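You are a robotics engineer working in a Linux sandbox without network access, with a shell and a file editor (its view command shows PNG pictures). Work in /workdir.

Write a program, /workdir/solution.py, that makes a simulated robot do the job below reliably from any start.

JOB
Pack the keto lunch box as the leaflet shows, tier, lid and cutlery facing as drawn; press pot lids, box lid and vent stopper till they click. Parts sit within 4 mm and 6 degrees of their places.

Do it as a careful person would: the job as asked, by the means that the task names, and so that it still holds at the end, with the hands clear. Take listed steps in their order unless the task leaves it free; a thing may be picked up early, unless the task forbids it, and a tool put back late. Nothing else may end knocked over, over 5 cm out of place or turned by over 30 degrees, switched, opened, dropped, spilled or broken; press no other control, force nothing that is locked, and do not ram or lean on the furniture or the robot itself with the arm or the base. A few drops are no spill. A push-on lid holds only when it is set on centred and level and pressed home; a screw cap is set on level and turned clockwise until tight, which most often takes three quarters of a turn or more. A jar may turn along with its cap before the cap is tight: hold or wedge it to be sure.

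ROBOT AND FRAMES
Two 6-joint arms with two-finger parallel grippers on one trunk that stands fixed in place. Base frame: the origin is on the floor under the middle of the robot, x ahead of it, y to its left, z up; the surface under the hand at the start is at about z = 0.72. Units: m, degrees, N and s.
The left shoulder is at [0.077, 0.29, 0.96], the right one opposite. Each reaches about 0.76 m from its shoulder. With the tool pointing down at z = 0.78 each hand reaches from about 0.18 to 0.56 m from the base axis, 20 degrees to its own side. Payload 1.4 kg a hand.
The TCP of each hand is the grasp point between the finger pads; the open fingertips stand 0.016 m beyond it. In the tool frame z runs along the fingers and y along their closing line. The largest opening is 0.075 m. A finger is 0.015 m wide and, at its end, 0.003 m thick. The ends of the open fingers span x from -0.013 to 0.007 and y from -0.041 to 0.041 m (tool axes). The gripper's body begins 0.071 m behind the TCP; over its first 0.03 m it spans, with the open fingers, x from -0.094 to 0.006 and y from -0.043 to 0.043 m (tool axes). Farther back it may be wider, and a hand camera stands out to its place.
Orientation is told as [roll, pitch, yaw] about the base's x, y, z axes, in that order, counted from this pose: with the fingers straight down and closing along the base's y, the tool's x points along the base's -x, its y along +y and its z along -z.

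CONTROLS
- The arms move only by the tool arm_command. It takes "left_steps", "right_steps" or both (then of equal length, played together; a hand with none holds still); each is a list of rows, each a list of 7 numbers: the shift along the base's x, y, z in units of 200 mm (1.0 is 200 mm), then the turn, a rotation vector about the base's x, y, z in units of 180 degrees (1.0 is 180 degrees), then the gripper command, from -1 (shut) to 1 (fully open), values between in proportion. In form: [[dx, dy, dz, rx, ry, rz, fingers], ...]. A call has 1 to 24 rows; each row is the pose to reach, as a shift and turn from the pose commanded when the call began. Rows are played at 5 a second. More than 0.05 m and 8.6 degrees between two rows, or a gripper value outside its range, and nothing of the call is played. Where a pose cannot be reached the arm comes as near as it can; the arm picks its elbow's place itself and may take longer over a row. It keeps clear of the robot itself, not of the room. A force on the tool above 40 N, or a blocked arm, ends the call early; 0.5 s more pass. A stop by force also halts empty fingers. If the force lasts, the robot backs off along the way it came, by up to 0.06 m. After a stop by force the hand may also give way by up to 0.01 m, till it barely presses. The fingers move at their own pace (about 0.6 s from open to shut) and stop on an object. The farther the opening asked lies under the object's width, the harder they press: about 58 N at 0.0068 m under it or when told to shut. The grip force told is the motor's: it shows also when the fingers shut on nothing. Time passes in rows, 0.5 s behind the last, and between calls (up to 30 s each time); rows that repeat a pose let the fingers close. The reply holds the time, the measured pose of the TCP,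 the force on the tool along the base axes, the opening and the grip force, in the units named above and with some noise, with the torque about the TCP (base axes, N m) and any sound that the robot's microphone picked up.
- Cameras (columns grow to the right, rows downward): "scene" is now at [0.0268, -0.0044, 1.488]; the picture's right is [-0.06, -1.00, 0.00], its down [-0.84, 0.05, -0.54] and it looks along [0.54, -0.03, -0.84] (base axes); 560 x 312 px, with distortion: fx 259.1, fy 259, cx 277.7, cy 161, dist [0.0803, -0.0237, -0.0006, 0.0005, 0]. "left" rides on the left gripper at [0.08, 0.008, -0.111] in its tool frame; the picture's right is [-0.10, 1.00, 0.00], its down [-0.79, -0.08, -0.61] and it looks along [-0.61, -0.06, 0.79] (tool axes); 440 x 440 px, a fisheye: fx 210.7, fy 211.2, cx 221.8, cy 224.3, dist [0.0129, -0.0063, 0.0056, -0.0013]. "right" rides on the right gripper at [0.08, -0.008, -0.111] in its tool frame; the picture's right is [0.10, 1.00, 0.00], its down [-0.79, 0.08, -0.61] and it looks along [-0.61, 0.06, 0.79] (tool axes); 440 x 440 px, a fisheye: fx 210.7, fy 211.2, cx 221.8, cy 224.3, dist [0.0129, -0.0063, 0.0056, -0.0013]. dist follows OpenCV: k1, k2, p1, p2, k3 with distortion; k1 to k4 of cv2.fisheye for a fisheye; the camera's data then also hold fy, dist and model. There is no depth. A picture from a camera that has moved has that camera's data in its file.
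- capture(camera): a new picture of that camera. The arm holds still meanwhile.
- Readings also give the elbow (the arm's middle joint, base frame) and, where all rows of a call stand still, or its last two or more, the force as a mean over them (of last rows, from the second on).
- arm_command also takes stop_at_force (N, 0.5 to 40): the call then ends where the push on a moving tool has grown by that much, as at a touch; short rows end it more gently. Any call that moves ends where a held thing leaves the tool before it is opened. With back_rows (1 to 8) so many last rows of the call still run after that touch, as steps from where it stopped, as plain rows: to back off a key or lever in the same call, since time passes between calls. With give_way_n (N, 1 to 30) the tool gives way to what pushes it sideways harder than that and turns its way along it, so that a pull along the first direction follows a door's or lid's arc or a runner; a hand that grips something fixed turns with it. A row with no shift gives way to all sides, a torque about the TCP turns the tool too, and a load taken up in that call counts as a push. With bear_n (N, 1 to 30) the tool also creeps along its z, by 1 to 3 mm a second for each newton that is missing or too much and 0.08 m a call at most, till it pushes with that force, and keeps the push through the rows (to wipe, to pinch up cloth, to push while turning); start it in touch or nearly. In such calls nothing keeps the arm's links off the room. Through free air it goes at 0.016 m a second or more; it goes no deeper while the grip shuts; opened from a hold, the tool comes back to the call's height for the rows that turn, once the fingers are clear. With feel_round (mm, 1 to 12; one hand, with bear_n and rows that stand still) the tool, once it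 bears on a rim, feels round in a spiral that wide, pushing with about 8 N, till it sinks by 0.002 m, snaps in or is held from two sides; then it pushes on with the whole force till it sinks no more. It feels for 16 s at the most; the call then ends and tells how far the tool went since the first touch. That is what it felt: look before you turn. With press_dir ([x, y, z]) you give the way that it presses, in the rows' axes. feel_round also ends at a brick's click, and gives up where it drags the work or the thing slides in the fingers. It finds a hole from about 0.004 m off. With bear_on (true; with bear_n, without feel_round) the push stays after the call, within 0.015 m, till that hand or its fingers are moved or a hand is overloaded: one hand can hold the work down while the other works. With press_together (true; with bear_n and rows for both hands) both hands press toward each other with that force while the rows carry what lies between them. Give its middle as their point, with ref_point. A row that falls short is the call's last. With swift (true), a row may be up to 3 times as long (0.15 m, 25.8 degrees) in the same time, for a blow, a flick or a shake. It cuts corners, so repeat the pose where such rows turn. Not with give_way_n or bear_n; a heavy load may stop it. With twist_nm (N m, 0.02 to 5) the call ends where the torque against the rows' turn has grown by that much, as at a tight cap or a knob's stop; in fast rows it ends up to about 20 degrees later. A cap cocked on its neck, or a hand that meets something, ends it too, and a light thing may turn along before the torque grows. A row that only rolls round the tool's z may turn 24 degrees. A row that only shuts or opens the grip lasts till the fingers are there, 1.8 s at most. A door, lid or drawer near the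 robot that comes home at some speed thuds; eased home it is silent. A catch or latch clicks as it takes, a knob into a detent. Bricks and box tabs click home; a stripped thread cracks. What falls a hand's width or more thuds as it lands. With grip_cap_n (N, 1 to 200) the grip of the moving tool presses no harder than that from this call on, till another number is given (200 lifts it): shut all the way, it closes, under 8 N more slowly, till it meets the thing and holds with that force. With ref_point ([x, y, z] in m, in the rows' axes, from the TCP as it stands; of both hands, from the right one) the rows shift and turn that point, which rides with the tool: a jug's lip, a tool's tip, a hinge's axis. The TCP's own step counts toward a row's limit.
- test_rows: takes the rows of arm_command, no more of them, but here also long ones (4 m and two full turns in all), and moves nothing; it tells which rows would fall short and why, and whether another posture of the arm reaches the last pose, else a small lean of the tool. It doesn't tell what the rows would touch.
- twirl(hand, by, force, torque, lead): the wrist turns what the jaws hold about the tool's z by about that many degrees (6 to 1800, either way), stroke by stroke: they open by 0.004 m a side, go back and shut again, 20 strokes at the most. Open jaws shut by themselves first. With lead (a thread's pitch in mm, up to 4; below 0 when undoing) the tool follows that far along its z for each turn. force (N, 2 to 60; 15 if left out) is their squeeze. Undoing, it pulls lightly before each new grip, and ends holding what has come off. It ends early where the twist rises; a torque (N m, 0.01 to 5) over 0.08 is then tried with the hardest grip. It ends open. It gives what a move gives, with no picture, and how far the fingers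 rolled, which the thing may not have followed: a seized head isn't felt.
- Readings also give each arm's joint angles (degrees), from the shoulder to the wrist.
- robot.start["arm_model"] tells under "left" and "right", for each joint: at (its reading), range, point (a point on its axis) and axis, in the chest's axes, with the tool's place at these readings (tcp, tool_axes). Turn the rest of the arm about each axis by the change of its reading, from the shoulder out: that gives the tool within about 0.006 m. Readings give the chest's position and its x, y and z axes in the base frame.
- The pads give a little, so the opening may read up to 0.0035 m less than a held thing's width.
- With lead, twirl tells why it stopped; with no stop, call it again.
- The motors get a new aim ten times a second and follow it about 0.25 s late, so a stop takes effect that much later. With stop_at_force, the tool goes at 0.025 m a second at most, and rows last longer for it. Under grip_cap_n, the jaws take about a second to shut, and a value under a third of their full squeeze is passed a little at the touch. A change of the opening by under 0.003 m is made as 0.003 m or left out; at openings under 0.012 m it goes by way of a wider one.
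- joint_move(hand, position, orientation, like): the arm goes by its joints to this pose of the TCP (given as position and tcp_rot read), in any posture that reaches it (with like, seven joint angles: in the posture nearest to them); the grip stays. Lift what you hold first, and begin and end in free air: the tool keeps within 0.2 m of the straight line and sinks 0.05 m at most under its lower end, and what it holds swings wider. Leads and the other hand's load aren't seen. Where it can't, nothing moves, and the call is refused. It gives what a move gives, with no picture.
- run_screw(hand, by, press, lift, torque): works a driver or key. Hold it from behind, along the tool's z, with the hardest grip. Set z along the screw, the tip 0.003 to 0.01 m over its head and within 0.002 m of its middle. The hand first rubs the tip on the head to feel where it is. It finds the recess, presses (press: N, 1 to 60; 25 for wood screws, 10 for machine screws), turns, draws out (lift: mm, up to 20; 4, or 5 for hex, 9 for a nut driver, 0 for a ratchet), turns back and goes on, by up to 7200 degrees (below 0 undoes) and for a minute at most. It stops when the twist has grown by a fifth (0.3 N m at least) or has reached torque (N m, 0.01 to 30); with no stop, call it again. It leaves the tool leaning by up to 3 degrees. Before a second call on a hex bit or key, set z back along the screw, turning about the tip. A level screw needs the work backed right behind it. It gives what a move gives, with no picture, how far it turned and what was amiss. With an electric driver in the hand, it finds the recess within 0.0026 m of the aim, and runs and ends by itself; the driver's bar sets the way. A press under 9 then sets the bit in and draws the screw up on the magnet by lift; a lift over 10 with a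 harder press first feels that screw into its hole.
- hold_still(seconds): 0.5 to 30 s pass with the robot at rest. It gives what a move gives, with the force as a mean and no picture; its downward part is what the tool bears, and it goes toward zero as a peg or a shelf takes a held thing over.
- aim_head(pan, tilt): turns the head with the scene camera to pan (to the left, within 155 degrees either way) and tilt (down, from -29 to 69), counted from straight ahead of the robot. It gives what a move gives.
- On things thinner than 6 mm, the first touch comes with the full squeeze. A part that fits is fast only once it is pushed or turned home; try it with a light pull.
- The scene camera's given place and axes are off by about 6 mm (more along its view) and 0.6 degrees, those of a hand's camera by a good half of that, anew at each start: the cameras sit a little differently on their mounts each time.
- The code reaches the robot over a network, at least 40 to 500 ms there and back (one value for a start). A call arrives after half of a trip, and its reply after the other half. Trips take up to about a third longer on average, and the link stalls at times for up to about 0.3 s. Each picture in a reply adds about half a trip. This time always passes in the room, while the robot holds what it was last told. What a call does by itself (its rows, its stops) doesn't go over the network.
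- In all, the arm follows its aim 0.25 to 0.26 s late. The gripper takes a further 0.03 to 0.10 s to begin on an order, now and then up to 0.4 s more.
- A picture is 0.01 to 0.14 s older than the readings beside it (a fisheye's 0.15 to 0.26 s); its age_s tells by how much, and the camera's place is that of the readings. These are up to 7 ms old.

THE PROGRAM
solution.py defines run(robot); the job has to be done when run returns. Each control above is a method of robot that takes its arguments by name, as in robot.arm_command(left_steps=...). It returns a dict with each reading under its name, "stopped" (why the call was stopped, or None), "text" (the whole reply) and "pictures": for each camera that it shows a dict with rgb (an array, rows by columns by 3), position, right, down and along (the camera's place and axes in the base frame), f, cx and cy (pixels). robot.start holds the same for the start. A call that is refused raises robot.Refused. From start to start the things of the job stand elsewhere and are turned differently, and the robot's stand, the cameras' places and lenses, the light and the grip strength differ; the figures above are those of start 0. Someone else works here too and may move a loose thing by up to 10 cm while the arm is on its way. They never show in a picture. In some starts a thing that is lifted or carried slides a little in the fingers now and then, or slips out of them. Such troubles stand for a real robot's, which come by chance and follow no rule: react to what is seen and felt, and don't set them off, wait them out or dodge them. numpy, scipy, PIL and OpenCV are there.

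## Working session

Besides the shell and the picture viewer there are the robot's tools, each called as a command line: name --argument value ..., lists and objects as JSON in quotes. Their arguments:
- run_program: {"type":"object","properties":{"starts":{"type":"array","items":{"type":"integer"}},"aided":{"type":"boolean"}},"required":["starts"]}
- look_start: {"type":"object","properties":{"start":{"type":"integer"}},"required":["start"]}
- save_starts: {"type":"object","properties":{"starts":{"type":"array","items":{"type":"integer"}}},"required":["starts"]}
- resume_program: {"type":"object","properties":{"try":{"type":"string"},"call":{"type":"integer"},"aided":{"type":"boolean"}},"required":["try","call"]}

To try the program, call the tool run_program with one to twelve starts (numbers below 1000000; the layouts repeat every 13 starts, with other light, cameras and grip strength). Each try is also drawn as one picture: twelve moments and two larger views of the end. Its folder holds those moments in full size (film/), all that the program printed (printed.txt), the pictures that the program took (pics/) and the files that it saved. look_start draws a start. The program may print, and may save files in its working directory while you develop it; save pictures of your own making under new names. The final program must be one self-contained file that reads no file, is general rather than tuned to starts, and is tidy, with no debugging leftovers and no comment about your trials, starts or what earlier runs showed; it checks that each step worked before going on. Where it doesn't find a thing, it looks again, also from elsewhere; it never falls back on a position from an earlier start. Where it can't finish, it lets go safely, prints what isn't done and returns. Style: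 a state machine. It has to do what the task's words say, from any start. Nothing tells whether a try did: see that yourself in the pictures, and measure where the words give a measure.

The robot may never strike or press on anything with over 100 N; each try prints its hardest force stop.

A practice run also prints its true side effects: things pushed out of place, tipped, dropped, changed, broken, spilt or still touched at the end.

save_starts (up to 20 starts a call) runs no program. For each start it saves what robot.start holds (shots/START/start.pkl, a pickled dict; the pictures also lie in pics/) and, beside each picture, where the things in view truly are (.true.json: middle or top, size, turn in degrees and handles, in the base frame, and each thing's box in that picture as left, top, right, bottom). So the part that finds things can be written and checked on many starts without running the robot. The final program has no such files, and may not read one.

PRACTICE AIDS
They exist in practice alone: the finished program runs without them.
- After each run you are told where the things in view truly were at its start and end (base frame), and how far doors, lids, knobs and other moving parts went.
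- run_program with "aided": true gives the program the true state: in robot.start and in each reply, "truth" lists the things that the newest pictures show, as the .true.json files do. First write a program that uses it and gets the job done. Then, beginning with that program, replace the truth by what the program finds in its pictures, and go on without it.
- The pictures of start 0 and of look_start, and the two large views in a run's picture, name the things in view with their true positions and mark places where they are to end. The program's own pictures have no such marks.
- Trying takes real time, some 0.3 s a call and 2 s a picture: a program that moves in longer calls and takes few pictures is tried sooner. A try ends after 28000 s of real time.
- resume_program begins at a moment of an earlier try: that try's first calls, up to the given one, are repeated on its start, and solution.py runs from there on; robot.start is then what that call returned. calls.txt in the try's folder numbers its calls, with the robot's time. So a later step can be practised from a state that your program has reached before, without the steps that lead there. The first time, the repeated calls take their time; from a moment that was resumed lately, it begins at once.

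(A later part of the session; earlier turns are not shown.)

```bash
cd /workdir; wc -l src/*.py dev/*.py
```

```text
    96 src/10_geom.py
   183 src/20_shape.py
    76 src/30_parts.py
   143 src/40_picture.py
   160 src/50_belief.py
   242 src/60_arm.py
    46 src/65_steps.py
   147 src/70_eyes.py
   326 src/80_job.py
    72 dev/ba.py
    10 dev/crop.py
    14 dev/ex_dither.py
    41 dev/ex_geo.py
    24 dev/ex_press.py
    20 dev/ex_probe.py
    12 dev/ex_side.py
   105 dev/hook.py
    95 dev/lib.py
    10 dev/mk.py
    27 dev/mkviews.py
     1 dev/opt.py
     7 dev/ov.py
    13 dev/t1.py
    26 dev/t10.py
    10 dev/t11.py
    14 dev/t12.py
     7 dev/t13.py
    10 dev/t14.py
     8 dev/t15.py
     8 dev/t16.py
     7 dev/t17.py
    24 dev/t2.py
    11 dev/t3.py
     3 dev/t4.py
    15 dev/t5.py
    12 dev/t6.py
     9 dev/t7.py
    12 dev/t8.py
    17 dev/t9.py
     8 dev/zoom.py
  2071 total
```

```bash
cd /workdir; cat src/10_geom.py src/20_shape.py src/30_parts.py
```

```text
"""Packs the keto lunch box.

Every part is a model whose edges are fitted to the pictures. One Kalman filter holds the parts' poses and the
errors of the arms and cameras. A state machine takes the parts in the leaflet's order, and checks each step.
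"""
from types import SimpleNamespace

import cv2
import numpy as np
from scipy.linalg import block_diag
from scipy.spatial import ConvexHull
from scipy.spatial.transform import Rotation

MM = 0.001
DEG = np.pi / 180
X, Y, Z = np.eye(3)
TABLE = 0.72


# ---------------------------------------------------------------- poses

def rot(vector):
    """Rotation matrix of a rotation vector."""
    return cv2.Rodrigues(np.asarray(vector, float))[0]


def rotvec(matrix):
    return Rotation.from_matrix(matrix[:3, :3]).as_rotvec()


def pose(position=(0, 0, 0), rotation=None, yaw=0.0):
    T = np.eye(4)
    T[:3, :3] = rot(Z * yaw * DEG) if rotation is None else rotation
    T[:3, 3] = position
    return T


def inv(T):
    return pose(-T[:3, :3].T @ T[:3, 3], T[:3, :3].T)


def apply(T, points):
    return np.asarray(points, float) @ T[:3, :3].T + T[:3, 3]


def twist(d):
    """The pose of a small shift d[:3] and turn d[3:]."""
    return pose(d[:3], rot(d[3:]))


def untwist(T):
    return np.r_[T[:3, 3], rotvec(T)]


def adjoint(T):
    R = T[:3, :3]
    return np.block([[R, np.cross(T[:3, 3], R.T).T], [0 * R, R]])


def shifted(T, shift):
    return pose(T[:3, 3] + shift, T[:3, :3])


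def yaw_of(T):
    return np.arctan2(T[1, 0], T[0, 0]) / DEG


def tilt_of(T):
    return np.arccos(np.clip(T[2, 2], -1, 1)) / DEG


def wrap(angle, period=360):
    return (angle + period / 2) % period - period / 2


def norm(v):
    return np.linalg.norm(v, axis=-1)


def unit(v):
    return v / (norm(v)[..., None] + 1e-12)


def dot(a, b):
    return (a * b).sum(-1)


def tool(yaw, lean=0.0, roll=0.0):
    """Tool axes with the fingers down, their tips leaning by `lean` toward the heading `yaw`."""
    turn = Rotation.from_euler("xyz", [roll, -lean, yaw], degrees=True).as_matrix()
    return turn @ np.diag([-1.0, 1.0, -1.0])


def spread(flat, height=0.0, tilt=0.0, yaw=0.0):
    """Standard deviations of a pose, from millimetres and degrees."""
    return np.array([flat * MM, flat * MM, height * MM, tilt * DEG, tilt * DEG, yaw * DEG])
# ---------------------------------------------------------------- shapes

COLOURS = dict(  # hue, saturation and its spread, brightness beside that of the table
    teal=(179, 0.60, 0.13, 0.60), yellow=(53, 0.66, 0.12, 1.25), lime=(73, 0.57, 0.10, 0.90),
    orange=(26, 0.66, 0.08, 1.25), red=(0, 0.74, 0.08, 1.00), blue=(205, 0.54, 0.10, 1.20),
    egg=(28, 0.47, 0.05, 0.95), wood=(37, 0.34, 0.05, 0.95), white=(32, 0.11, 0.06, 1.10),
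    grey=(0, 0.00, 0.06, 0.52), black=(0, 0.00, 0.06, 0.30), purple=(295, 0.45, 0.13, 0.48),
    pink=(349, 0.50, 0.09, 0.75), ochre=(47, 0.62, 0.14, 0.62))
COLOURS = {name: np.array([np.cos(hue * DEG), np.sin(hue * DEG), saturation, width, np.log(180 * brightness)])
           for name, (hue, saturation, width, brightness) in COLOURS.items()}


def tones(rgb, colour):
    """By how many spreads pixels differ from a colour in saturation, hue and brightness."""
    (r, g, b), (cos, sin, saturation, width, usual) = np.moveaxis(rgb, -1, 0), np.moveaxis(colour, -1, 0)
    top = rgb.max(-1) + 8
    u, v = (r - (g + b) / 2) / top, 0.866 * (g - b) / top
    return np.stack([(u * cos + v * sin - saturation) / width, (v * cos - u * sin) / 0.06,
                     (np.log(top) - usual) / 0.3], -1)


class Shape:
    """A thing's edges, for fitting it to pictures, and its convex solids. It is built in millimetres."""

    def __init__(self, colour, step=5, period=180):
        self.colour = self.paint = COLOURS[colour]
        self.step, self.period = step, period  # the period is the turn after which it looks the same; 0 if round
        self.edges = np.zeros((0, 19))  # point, tangent, the two faces' normals, radius, inner, colour
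        self.rounds = np.zeros((0, 4))  # radius, height and normal of a turned surface
        self.solids = []
        self.corners = np.zeros((0, 3))

    def painted(self, colour):
        self.paint = COLOURS[colour]
        return self

    def add(self, points, tangent, first, second, radius=0.0, inner=False):
        columns = points * MM, tangent, first, second, [radius * MM, inner], self.paint
        self.edges = np.vstack([self.edges, np.hstack([v + np.zeros((len(points), 1)) for v in columns])])
        return self

    def steps(self, length):
        count = max(1, int(round(length / self.step)))
        return (np.arange(count) + 0.5) / count

    def line(self, a, b, first, second, **kind):
        a, b = np.array(a, float), np.array(b, float)
        return self.add(a + self.steps(norm(b - a))[:, None] * (b - a), unit(b - a), first, second, **kind)

    def solid(self, points):
        points = np.asarray(points, float) * MM
        planes = np.unique(ConvexHull(points).equations.round(6), axis=0)
        middle = (points.min(0) + points.max(0)) / 2
        self.solids.append((planes, middle, norm(points - middle).max()))
        self.corners = np.vstack([self.corners, points])
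        self.low, self.high = self.corners.min(0), self.corners.max(0)
        self.middle, self.reach = (self.low + self.high) / 2, norm(self.high - self.low) / 2
        self.small = self.reach < 0.07
        return self

    def outline(self, sx, sy, corner):
        """Points and outward normals round a rectangle with rounded corners."""
        points, normals = [], []
        for k in range(4):
            out, along = rot(Z * k * np.pi / 2).T[:2]
            a, b = ((sx, sy) if k % 2 == 0 else (sy, sx)) / np.array(2.0) - corner
            for t in self.steps(2 * b) if b > 0.5 else ():
                points.append(out * (a + corner) + along * b * (2 * t - 1))
                normals.append(out)
            for t in self.steps(corner * np.pi / 2) * np.pi / 2 if corner > 1 else ():
                normals.append(out * np.cos(t) + along * np.sin(t))
                points.append(out * a + along * b + corner * normals[-1])
        return np.array(points), np.array(normals)

    def loop(self, sx, sy, corner, z, at=(0, 0), up=1, out=1, radius=0.0, slope=0.0, **kind):
        """The edge between a level face (looking up or down) and a wall (looking out or in)."""
        points, normals = self.outline(sx, sy, corner)
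        wall = unit(out * normals + slope * Z)
        points = points + [*at, z] - radius * (wall + up * Z)
        return self.add(points, np.cross(Z, normals), up * Z, wall, radius, **kind)

    def ring(self, r, z, **kind):
        return self.loop(2 * r, 2 * r, r, z, **kind)

    def posts(self, sx, sy, corner, z0, z1, at=(0, 0), **kind):
        for i in (-1, 1):
            for j in (-1, 1):
                foot = at[0] + i * (sx / 2 - corner), at[1] + j * (sy / 2 - corner)
                self.line([*foot, z0], [*foot, z1], i * X, j * Y, radius=corner, **kind)
        return self

    def slab(self, sx, sy, z0, z1, at=(0, 0), cut=0.0):
        plan = [(i * (sx / 2 - a), j * (sy / 2 - b)) for i in (-1, 1) for j in (-1, 1) for a, b in ((0, cut), (cut, 0))]
        return self.solid([(at[0] + x, at[1] + y, z) for x, y in plan for z in (z0, z1)])

    def block(self, sx, sy, z0, z1, at=(0, 0), corner=0.0, bevel=0.0, foot=True, inner=False):
        self.loop(sx, sy, corner, z1, at, radius=bevel, inner=inner)
        if foot:
            self.loop(sx, sy, corner, z0, at, up=-1, radius=bevel, inner=inner)
        if not inner:
            self.posts(sx, sy, corner, z0 + bevel, z1 - bevel, at)
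        return self.slab(sx, sy, z0, z1, at, cut=0.6 * corner)

    def collar(self, bore, r, z0, z1, at, **kind):
        for out, size in (-1, bore), (1, r):
            self.ring(size, z1, at=at, out=out, **kind).ring(size, z0, at=at, out=out, up=-1, **kind)
        return self

    def plate(self, half, z0, z1):
        """A flat piece whose outline is the given line and its mirror image."""
        for side in (-1, 1):
            for (x0, y0), (x1, y1) in zip(half, half[1:]):
                wall = unit(np.array([y0 - y1, side * (x1 - x0), 0]))
                for z, up in (z0, -Z), (z1, Z):
                    self.line([x0, side * y0, z], [x1, side * y1, z], up, wall)
        return self.solid([(x, side * y, z) for x, y in half for side in (-1, 1) for z in (z0, z1)])

    def tub(self, sx, sy, corner, wall, z0, floor, z1):
        self.loop(sx, sy, corner, z1).loop(sx, sy, corner, z0, up=-1).posts(sx, sy, corner, z0, z1)
        for side in (-1, 1):
            self.slab(wall, sy - corner, z0, z1, (side * (sx - wall) / 2, 0))
            self.slab(sx - corner, wall, z0, z1, (0, side * (sy - wall) / 2))
        return self.slab(sx, sy, z0, floor, cut=0.6 * corner)

    def turned(self, profile):
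        """A surface of revolution through the (radius, height) pairs, from the foot up."""
        profile = np.array(profile, float)
        for a, b in zip(profile, profile[1:]):
            normal = unit(np.array([b[1] - a[1], a[0] - b[0]]))
            rows = [np.r_[(a + t * (b - a)) * MM, normal] for t in self.steps(norm(b - a))]
            self.rounds = np.vstack([self.rounds, rows])
        rough = profile[::max(1, len(profile) // 6)].tolist() + profile[-1:].tolist()
        angles = np.arange(12) * np.pi / 6
        return self.solid([(r * np.cos(t), r * np.sin(t), z) for r, z in rough for t in angles])

    def cone(self, r0, r1, z0, z1, bevel=0.0):
        slope = (r0 - r1) / (z1 - z0)
        self.ring(r1, z1, slope=slope, radius=bevel).ring(r0, z0, up=-1, slope=slope, radius=bevel)
        return self.turned([(r0, z0 + bevel), (r1, z1 - bevel)])

    def contour(self, eye):
        """Points and tangents of all edges, the way out of the thing at each (or to the lit side, at an inner
        edge), its colour, whether it is an inner edge, and whether it shows from `eye`."""
        E = self.edges
        point, tangent, first, second, radius = E[:, :3], E[:, 3:6], E[:, 6:9], E[:, 9:12], E[:, 12:13]
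        view = eye - point
        view -= dot(view, tangent)[:, None] * tangent
        faces = np.c_[dot(view, first), dot(view, second)] > radius
        rim = faces[:, 0] != faces[:, 1]
        across = np.cross(tangent, unit(view))
        across *= np.sign(dot(across, first + second))[:, None]
        out = np.where(rim[:, None], unit(across + view * radius / dot(view, view)[:, None]), unit(first + second))
        inner = E[:, 13] > 0
        across *= np.where(inner & (first[:, 2] * dot(across, second) > 0), -1, 1)[:, None]
        found = [(point + radius * out, tangent, across, E[:, 14:], inner, rim | (faces.all(1) & inner))]
        r, z, nr, nz = self.rounds.T
        cosine = (nr * r + nz * (z - eye[2])) / (nr * np.hypot(*eye[:2]) + 1e-12)
        for side in (-1, 1) if len(r) else ():
            angle = np.arctan2(eye[1], eye[0]) + side * np.arccos(np.clip(cosine, -1, 1))
            c, s = np.cos(angle), np.sin(angle)
            point, normal = np.c_[r * c, r * s, z], np.c_[nr * c, nr * s, nz]
            found.append((point, unit(np.cross(normal, eye - point)), normal, np.tile(self.colour, (len(r), 1)),
                          r < 0, abs(cosine) < 1))
        return [np.concatenate(column) for column in zip(*found)]

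    def hides(self, eye, points, margin=0.0):
        """Which of the points lie behind this shape, grown by `margin`."""
        hidden = np.zeros(len(points), bool)
        rays = points - eye
        lengths = dot(rays, rays)
        for planes, middle, reach in self.solids:
            nearest = np.clip(rays @ (middle - eye) / lengths, 0, 1)[:, None] * rays + eye - middle
            near = np.flatnonzero((dot(nearest, nearest) < (reach + max(0, 2 * margin)) ** 2) & ~hidden)
            if len(near):
                rate = rays[near] @ planes[:, :3].T
                when = (margin - planes[:, 3] - planes[:, :3] @ eye) / np.where(abs(rate) < 1e-12, 1e-12, rate)
                enter = np.where(rate <= -1e-12, when, 0).max(1)
                hidden[near] = enter < np.where(rate > -1e-12, when, 1).min(1).clip(max=1)
        return hidden

    def gap(self, points):
        """How far the nearest of the points stays off this shape, or a little less."""
        return min((points @ planes[:, :3].T + planes[:, 3]).max(1).min() for planes, _, _ in self.solids)
# ---------------------------------------------------------------- the parts

def finger_shape(side):
    shape = Shape("black", 3)
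    inner = np.array([(4.9, -1, 13.3), (-7.4, -1.1, 8.4), (-37.6, 0.9, -22.6), (-50, 2, -35)]) * [1, side, 1]
    outer = np.array([(7.3, 1.6, 14), (6.8, 6.7, -12.6), (7.1, 14.6, -32.6), (7.2, 21.3, -48.6)]) * [1, side, 1]
    for i in range(3):
        shape.line(inner[i], inner[i + 1], -side * Y, unit(Z - X))
        shape.line(outer[i], outer[i + 1], X, unit(side * Y + 0.4 * Z))
    shape.line(inner[0], outer[0], X, Z)
    knuckle = [(-27, 0, -12.6), (-27, side * 4, -12.6), (7, 0, -12.6), outer[1]]
    shape.solid([inner[0], inner[1], outer[0]] + knuckle)
    return shape.solid(knuckle + [outer[3]] + [(x, side * y, -70) for x in (7, -80) for y in (2, 23)])


def box_shape():
    shape = Shape("teal", period=360).tub(245, 155.4, 10, 2.8, 0, 4, 70.5)
    shape.loop(239.4, 149.8, 7.3, 70.5, out=-1, inner=True)
    for side in (-1, 1):
        shape.collar(20.8, 24.4, 4, 8.5, (-80.3, 36 * side), inner=True)
    shape.painted("white")
    for side in (-1, 1):
        shape.line([-31, -78, 35 + 9 * side], [31, -78, 35 + 9 * side], -Y, Y + 1e-3 * side * Z)
    return shape


def tier_shape():
    shape = Shape("white", period=360).tub(246, 156, 11.3, 3, 4.6, 7.4, 46.8)
    for x, colour in (-78, "purple"), (0, "pink"), (78, "yellow"):
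        shape.painted(colour).collar(20, 24.7, 7.4, 11.5, (x, 0))
    return shape


def lid_shape():
    shape = Shape("teal", period=360).block(245.2, 155, 5, 8.3, corner=10.4)
    shape.block(58.5, 11.6, 8.3, 27.6, inner=True).collar(6.6, 10.4, 8.3, 15.3, (95.2, 0), inner=True)
    shape.slab(20, 20, 8.3, 15.3, (95.2, 0), cut=6)
    for y in (-46, 46):
        for side in (-1, 1):
            shape.block(2.3, 13.2, 8.3, 20, (69 * side, y), inner=True)
            for x in (-52, 8):
                shape.block(5.3, 2.8, 8.3, 22, (x, y + 8.3 * side), inner=True)
    return shape


def cradle_shape():
    shape = Shape("yellow", 4).block(65.6, 135.6, 0, 10.8).block(38.6, 5.1, 10.8, 46.5, foot=False)
    return shape.ring(16.4, 10.8, at=(0, -36), out=-1).ring(16.4, 10.8, at=(0, 36), out=-1)


def egg_shape():
    t = np.linspace(0.25, np.pi, 30)
    return Shape("egg", 3, 0).turned(np.c_[21.2 * np.sin(t), 24.2 - np.cos(t) * np.where(t < np.pi / 2, 24.2, 30.2)])


def cutlery_shape(colour, head, z0, z1):
    return Shape(colour, 3, 360).plate([(-64.3, 0), (-64.3, 5.1), (21, 5.1)], 0.5, 6.9).plate(head, z0, z1)


def cup_shape(colour):
    return Shape(colour, 3, 0).cone(17.7, 25.9, 0, 26.8)


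BOWL = np.linspace(0.4, np.pi, 16)
SHAPES = {
    "box": box_shape(), "lid": lid_shape(), "tier": tier_shape(), "cradle": cradle_shape(),
    "ice pack": Shape("blue", 4).block(49.8, 134.4, 0, 17, corner=6, bevel=3.8),
    "divider": Shape("lime", 4).block(147.3, 2.8, 0, 53).block(34.4, 2.8, 53, 58.8, foot=False),
    "fork": cutlery_shape("lime", [(19, 5), (32, 12.2), (65, 10.8)], 4.2, 4.7),
    "spoon": cutlery_shape("orange", np.c_[42.7 - 22.4 * np.cos(BOWL), 14.5 * np.sin(BOWL)], 6.1, 6.6),
    "pot": Shape("white", 3, 0).cone(19.7, 22, 0, 39.4),
    "pot lid": Shape("orange", 3, 0).cone(24.4, 24.4, 0, 9.6),
    "egg": egg_shape(),
    "cheese": Shape("red", 3, 0).cone(21.6, 21.6, 0, 17.4, 2.4),
    "olive cup": cup_shape("pink"), "almond cup": cup_shape("purple"), "blueberry cup": cup_shape("ochre"),
    "stopper": Shape("yellow", 2, 0).cone(10.6, 10.6, 6.1, 15.9).slab(10, 10, 0, 6.1, cut=3)}
```

```bash
cd /workdir; cat src/40_picture.py src/50_belief.py
```

```text
# ---------------------------------------------------------------- pictures

class Picture:
    def __init__(self, data, light=1.0):
        self.fisheye = data["model"] == "fisheye"
        self.focal = np.array([data["f"], data["fy"]], float)
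        self.centre = np.array([data["cx"], data["cy"]], float)
        self.dist = np.array(data["dist"], float)
        u, _, v = np.linalg.svd(np.array([data["right"], data["down"], data["along"]]).T)
        self.camera = pose(data["position"], u @ v)
        self.rgb = np.asarray(data["rgb"], np.float32) / np.float32(light)

    def project(self, points):
        """Pixels of points given in the camera's frame."""
        k = self.dist
        if self.fisheye:
            r = np.hypot(points[..., 0], points[..., 1])[..., None] + 1e-12
            t = np.arctan2(r, points[..., 2:]).clip(max=1.4)
            flat = points[..., :2] / r * t * (1 + t**2 * (k[0] + t**2 * (k[1] + t**2 * (k[2] + t**2 * k[3]))))
        else:
            flat = (points[..., :2] / points[..., 2:].clip(min=1e-3)).clip(-1.6, 1.6)
            r2 = dot(flat, flat)[..., None]
            flat = (flat * (1 + r2 * (k[0] + r2 * (k[1] + r2 * k[4])) + 2 * (flat @ k[[3, 2]])[..., None])
                    + r2 * k[[3, 2]])
        return flat * self.focal + self.centre

    def slopes(self, points):
        pixels = self.project(points)
        return pixels, np.stack([self.project(points + 1e-5 * axis) - pixels for axis in (X, Y, Z)], -1) * 1e5

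    def shows(self, pixels):
        """Whether pixels lie in the picture and, in a hand's picture, off the gripper's body."""
        inside = ((pixels > 3) & (pixels < np.array(self.rgb.shape[1::-1]) - 4)).all(-1)
        if self.fisheye:
            inside &= (norm(pixels - 220) < 222) & (pixels[..., 1] < 400)
            inside &= (pixels[..., 1] < 280) | (abs(pixels[..., 0] - 222) > 130)
        return inside

    def sample(self, pixels):
        pixels = pixels.astype(np.float32)
        return cv2.remap(self.rgb, pixels[..., 0], pixels[..., 1], cv2.INTER_CUBIC,
                         borderMode=cv2.BORDER_REPLICATE).clip(0)

    def table_light(self):
        """How bright the table is, beside its usual brightness."""
        points = apply(inv(self.camera), np.mgrid[0.25:0.7:60j, -0.6:0.55:150j, TABLE:TABLE:1j].reshape(3, -1).T)
        pixels = self.project(points)
        rgb = self.sample(pixels[None, self.shows(pixels) & (points[:, 2] > 0)])
        return np.percentile(rgb.max(-1)[norm(tones(rgb, COLOURS["wood"])[..., :2]) < 2.5], 70) / 185

    def edges_near(self, rim, shaded, reach):
        """The five offsets along each of a rim's normals that look most like the edge of a thing of that colour,
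        with scores. In the hand's shade any edge counts a little."""
        offsets = np.arange(-reach - 3, reach + 3.1, 0.5)
        lines = rim.pixel[:, None] + offsets[:, None] * rim.normal[:, None]
        aside = (rim.normal[:, ::-1] * [1, -1])[:, None]
        rgb = (self.sample(lines - 1.2 * aside) + self.sample(lines) + self.sample(lines + 1.2 * aside)) / 3
        step = norm(rgb[:, 7:-5] + rgb[:, 8:-4] - rgb[:, 5:-7] - rgb[:, 4:-8]) / 3
        bright = rgb.sum(-1) + 3
        contrast = step / (0.02 * bright[:, 6:-6] + 4)
        unlike = norm(tones(rgb, rim.colour[:, None]))
        within, beyond = unlike[:, 2:-10], unlike[:, 10:-2]
        own = 1 / (1 + (within / 3) ** 4)
        lit = bright[:, 8:-4] > bright[:, 4:-8]
        gate = np.where(rim.inner[:, None], 0.5 * lit * own / (1 + (beyond / 3) ** 4),
                        own * (0.1 + np.clip((beyond - within) / 1.5, -0.1, 0.9)))
        gate = np.maximum(gate, 0.25 * (shaded & ~rim.inner)[:, None])
        a, b, c = step[:, :-2], step[:, 1:-1], step[:, 2:]
        score = ((b >= a) & (b > c)) * (gate * contrast**2 / (0.25 + contrast**2))[:, 1:-1]
        bleed = 0.5 * (bright[:, 3:-11] - bright[:, 11:-3]) / (bright[:, 3:-11] + bright[:, 11:-3])
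        place = offsets[7:-7] + 0.25 * ((c - a) / (2 * b - a - c + 1e-6)).clip(-1, 1) - bleed
        best = np.argsort(-score, axis=1)[:, :5]
        return np.take_along_axis(place, best, 1), np.take_along_axis(score, best, 1)

    def outlines(self, shapes, placings, wanted):
        """The unhidden edge points of the wanted shapes, which stand at the given poses in the camera's frame,
        and how each moves in the picture as its shape moves."""
        rows = []
        for i in wanted:
            T = placings[i]
            point, tangent, out, colour, inner, shows = shapes[i].contour(inv(T)[:3, 3])
            seen = apply(T, point)
            keep = np.flatnonzero(shows & self.shows(self.project(seen)) & (seen[:, 2] > 0.02))
            pixels, slopes = self.slopes(seen[keep])
            slopes = slopes @ T[:3, :3]
            normal = unit(np.einsum("nij,nj->ni", slopes, tangent[keep])[:, ::-1] * [1, -1])
            gain = np.einsum("ni,nij->nj", normal, slopes)
            side = np.where(dot(gain, out[keep]) < 0, -1, 1)[:, None]
            probe = seen[keep] - 2 * MM * unit(seen[keep]) + 0.7 * MM * out[keep] @ T[:3, :3].T
            rows.append((np.full(len(keep), i), keep, probe, pixels, normal * side, colour[keep], inner[keep],
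                         side * np.c_[gain, np.cross(point[keep], gain)]))
        columns = [np.concatenate(column) for column in zip(*rows)]
        free = np.ones(len(columns[0]), bool)
        for i, (shape, T) in enumerate(zip(shapes, placings)):
            margin = np.where(i in wanted, -0.3 * MM, 2 * MM)
            free[free] = ~shape.hides(inv(T)[:3, 3], apply(inv(T), columns[2][free]), margin)
        names = "owner", "number", "point", "pixel", "normal", "colour", "inner", "gain"
        return SimpleNamespace(**{name: column[free] for name, column in zip(names, columns)})

    def search(self, eye, shape, floor, area):
        """Scores and poses, best first, at which an upright shape's outline parts its colour from other colours."""
        step = np.clip(shape.reach / 12, 2.5 * MM, 10 * MM)
        spots = np.mgrid[area[0]:area[1]:step, area[2]:area[3]:step].reshape(2, -1).T
        spots = np.c_[spots, np.full(len(spots), floor)]
        seen = apply(inv(eye), spots + shape.middle[2] * Z)
        pixels = self.project(seen)
        keep = self.shows(pixels) & (seen[:, 2] > 0.05) & (norm(seen) < (0.4 if shape.small else 2))
        if not keep.any():
            return []
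        spots, pixels, seen = spots[keep], pixels[keep], seen[keep]
        tone = tones(cv2.GaussianBlur(self.rgb, (3, 3), 0.5), shape.colour).astype(np.float32)
        width = np.median(shape.high - shape.low) * self.focal[0] / np.median(norm(seen))
        cover = cv2.blur((norm(tone) < 3.5).astype(np.float32), (int(width) + 2,) * 2)
        keep = cover[tuple(pixels[:, ::-1].astype(int).T)] > 0.1 + 3 * shape.reach
        spots, pixels = spots[keep], pixels[keep]
        tiles = np.floor(spots[:, :2] / 0.08) @ [1000, 1]
        turns = max(1, int(shape.period * DEG * shape.reach / (2 * step)))
        best, yaws = np.zeros(len(spots)), np.zeros(len(spots))
        for tile in np.unique(tiles):
            members = np.flatnonzero(tiles == tile)
            for yaw in np.arange(turns) * shape.period / turns:
                T = inv(eye) @ pose(spots[members].mean(0), yaw=yaw)
                rim = self.outlines([shape], [T], [0])
                keep = ~rim.inner & (rim.colour == shape.colour).all(1)
                keep &= ~shape.hides(inv(T)[:3, 3], apply(inv(T), 3 * rim.point), -0.3 * MM)
                keep = np.flatnonzero(keep)[::max(1, keep.sum() // 40)]
                if len(keep) < 8:
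                    continue
                inset = max(1.4, 0.7 * step * self.focal[0] / norm(T[:3, 3])) * rim.normal[keep]
                at = pixels[members, None] + rim.pixel[keep] - self.project(apply(T, shape.middle[2] * Z))
                inside, outside = (cv2.remap(tone, (at + k * inset).astype(np.float32), None, cv2.INTER_LINEAR)
                                   for k in (-1, 1.3))
                own = np.median(inside, 1)[:, None]
                parted = np.clip((norm(outside - own) - norm(inside - own)) / 2, -0.3, 1) * (norm(inside) < 4.5)
                score = parted.mean(1) / (1 + (norm(own[:, 0]) / 5) ** 2)
                yaws[members[score > best[members]]] = yaw
                best[members] = np.maximum(best[members], score)
        found = []
        while len(found) < 8 and len(best) and best.max() > 0.2:
            i = best.argmax()
            found.append((best[i], pose(spots[i], yaw=yaws[i])))
            best[norm(spots - spots[i]) < 0.03] = 0
        return found
# ---------------------------------------------------------------- belief

PINCH = np.array([2, 0, 10]) * MM  # the point between the fingertips, in the tool's frame
COMPASS = np.array([np.cos(np.arange(8) * np.pi / 8), np.sin(np.arange(8) * np.pi / 8)])


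class Frame:
    """An uncertain pose that rides on another frame, or on the room."""

    def __init__(self, belief, parent, local, sigmas):
        self.belief, self.parent, self.local = belief, parent, local
        self.index = slice(len(belief.cov), len(belief.cov) + len(sigmas))
        belief.cov = block_diag(belief.cov, np.diag(np.square(sigmas)))
        belief.frames.append(self)

    @property
    def pose(self):
        return self.parent.pose @ self.local if self.parent else self.local

    @property
    def position(self):
        return self.pose[:3, 3]

    def jacobian(self):
        J = self.parent.jacobian() if self.parent else np.zeros((6, len(self.belief.cov)))
        J[:, self.index] = adjoint(self.pose)
        return J

    def jacobian_from(self, other):
        return adjoint(inv(self.pose)) @ (self.jacobian() - (other.jacobian() if other else 0))

    def doubt(self, other=None):
        """Standard deviations of this pose as seen from another frame."""
        J = self.jacobian_from(other)
        return np.sqrt(dot(J @ self.belief.cov, J).clip(0))

    def correct(self, step):
        self.local = self.local @ twist(step)

    def loosen(self, variance):
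        self.belief.cov[self.index, self.index] += variance

    def forget(self, keep=0.0):
        self.belief.cov[self.index] *= keep
        self.belief.cov[:, self.index] *= keep

    def put(self, parent, local, sigmas):
        self.parent, self.local = parent, local
        self.forget()
        self.loosen(np.diag(np.square(sigmas)))

    def hang(self, parent):
        """Lets the frame ride on another from now on."""
        change = np.eye(len(self.belief.cov))
        change[self.index] = self.jacobian_from(parent)
        self.belief.cov = change @ self.belief.cov @ change.T
        self.parent, self.local = parent, inv(parent.pose) @ self.pose if parent else self.pose


class Thing(Frame):
    def __init__(self, belief, name, shape):
        super().__init__(belief, None, np.eye(4), np.zeros(6))
        self.name, self.shape = name, shape
        self.known, self.packed, self.held, self.strikes = False, False, False, 0
        self.shown = 0  # its outline's points in the last picture
        self.match = 0.0  # the share of them that fitted, on its worst sides
        self.support = 0.0  # how many of all its edge points fitted
        self.freedom = self.variance(4, 0.3, 0.2, 3)  # how it may move by itself

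    @property
    def seen(self):
        return self.shown >= 10 and self.match > 0.35

    def variance(self, flat, height=0.0, tilt=0.0, yaw=0.0):
        """The variance of a move about the thing's middle, given in millimetres and degrees."""
        turns = np.array([1, 1, self.shape.period > 0]) * min(1, 0.08 / self.shape.reach)
        root = adjoint(pose(self.shape.middle)) * spread(flat, height, tilt, yaw) * np.r_[1, 1, 1, turns]
        return root @ root.T

    def clamp(self, arm, grasp):
        """Takes in that the fingers have centred the thing, which can now slip only along their pads."""
        across = grasp[:3, 1]
        pinch = adjoint(pose(apply(grasp, PINCH), np.array([np.cross(across, Z), across, Z]).T))
        self.hang(arm)
        self.loosen(self.variance(1.2, 0.2, 0.5, 2))
        weight = np.diag([0, 2.5 / MM, 0, 2 / DEG, 0, 2.5 / DEG * (self.shape.period > 0)]) ** 2
        back = np.linalg.inv(pinch)
        self.belief.update(back @ self.jacobian_from(arm), weight, weight @ back @ untwist(inv(grasp @ self.local)))
        root = pinch * [3 * MM, 0.3 * MM, 3 * MM, 0.4 * DEG, 4 * DEG, 0.4 * DEG]
        self.held, self.freedom = True, root @ root.T

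    def unclamp(self, base):
        self.hang(base)
        self.held, self.freedom = False, self.variance(4, 0.3, 0.2, 3)


class Belief:
    """One Gaussian over the errors of all frames."""

    def __init__(self):
        self.frames, self.cov = [], np.zeros((0, 0))

    def update(self, slopes, weight, pull):
        """Takes in a measurement of `slopes @ errors`, given in information form."""
        shared = self.cov @ slopes.T
        gain = shared @ np.linalg.inv(np.eye(len(pull)) + weight @ slopes @ shared)
        step = gain @ pull
        for frame in self.frames:
            frame.correct(step[frame.index])
        self.cov = self.cov - gain @ weight @ shared.T
        self.cov = (self.cov + self.cov.T) / 2

    def fit(self, picture, camera, things, blockers, slack=np.zeros((6, 6))):
        """Fits the things to the picture's edges, from coarse to fine, each with `slack` added to its pose's
        variance. Gives the changes of their poses in the camera's frame, and what the edges tell about them."""
        shapes = [thing.shape for thing in things + blockers]
        believed = [inv(camera.pose) @ thing.pose for thing in things + blockers]
        slopes = np.vstack([thing.jacobian_from(camera) for thing in things])
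        blur = np.concatenate([spread(1.5, 2.5, 1, 1) * (0.05 + norm(T[:3, 3])) for T in believed[:len(things)]])
        prior = slopes @ self.cov @ slopes.T + np.diag(blur**2) + np.kron(np.eye(len(things)), slack)
        change = np.zeros((len(things), 6))
        for thing in things:
            thing.shown, thing.match, thing.support = 0, 0.0, 0.0
        for widths in ((1.4, 1.0, 0.7, 0.5), (0.4, 0.28, 0.2), (0.1, 0.05, 0.0)):
            placings = [T @ twist(d) for T, d in zip(believed, change)] + believed[len(things):]
            rim = picture.outlines(shapes, placings, range(len(things)))
            if len(rim.owner) < 10:
                return None
            gain = np.zeros((len(rim.owner), len(things), 6))
            gain[np.arange(len(gain)), rim.owner] = rim.gain
            gain = gain.reshape(len(gain), -1)
            doubt = np.sqrt(dot(gain @ prior, gain))
            reach = int(np.clip(2.5 * widths[0] * np.percentile(doubt, 98) + 3, 4, 30))
            places, scores = picture.edges_near(rim, np.array([thing.held for thing in things])[rim.owner], reach)
            places = places + (gain @ change.ravel())[:, None]
            for width in np.repeat(widths, 2):
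                sigma = np.hypot(width * doubt, 0.9)
                near = scores * np.exp(-0.5 * ((places - (gain @ change.ravel())[:, None]) / sigma[:, None]) ** 2)
                share = near.sum(1) / (near.sum(1) + 0.08)
                weighted = gain.T * (0.6 * share / sigma**2)
                weight, pull = weighted @ gain, weighted @ (dot(near, places) / (near.sum(1) + 1e-9))
                change = np.linalg.solve(np.eye(len(pull)) + prior @ weight, prior @ pull).reshape(-1, 6)
        for i, thing in enumerate(things):
            own = (rim.owner == i) & ~rim.inner
            thing.shown, thing.support = own.sum(), share[rim.owner == i].sum()
            facing = (rim.normal[own] @ COMPASS) ** 4
            thing.match = ((share[own] @ facing + 2 * share[own].sum() / max(1, own.sum())) / (facing.sum(0) + 2)).min()
        trusted = np.repeat([thing.seen for thing in things], 6)
        weight = weight * np.outer(trusted, trusted)
        soften = np.linalg.inv(np.eye(len(weight)) + weight * blur**2)
        return SimpleNamespace(slopes=slopes, change=change.ravel(), weight=soften @ weight,
                               pull=soften @ (pull * trusted), rim=rim, share=share)

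    def observe(self, picture, camera, things, blockers, slack=np.zeros((6, 6))):
        """Corrects all frames by the things that fit the picture, which may have moved by `slack`."""
        fit = things and self.fit(picture, camera, things, blockers, slack)
        if fit:
            for thing in things:
                thing.loosen(slack * thing.seen)
            self.update(fit.slopes, fit.weight, fit.pull)
```

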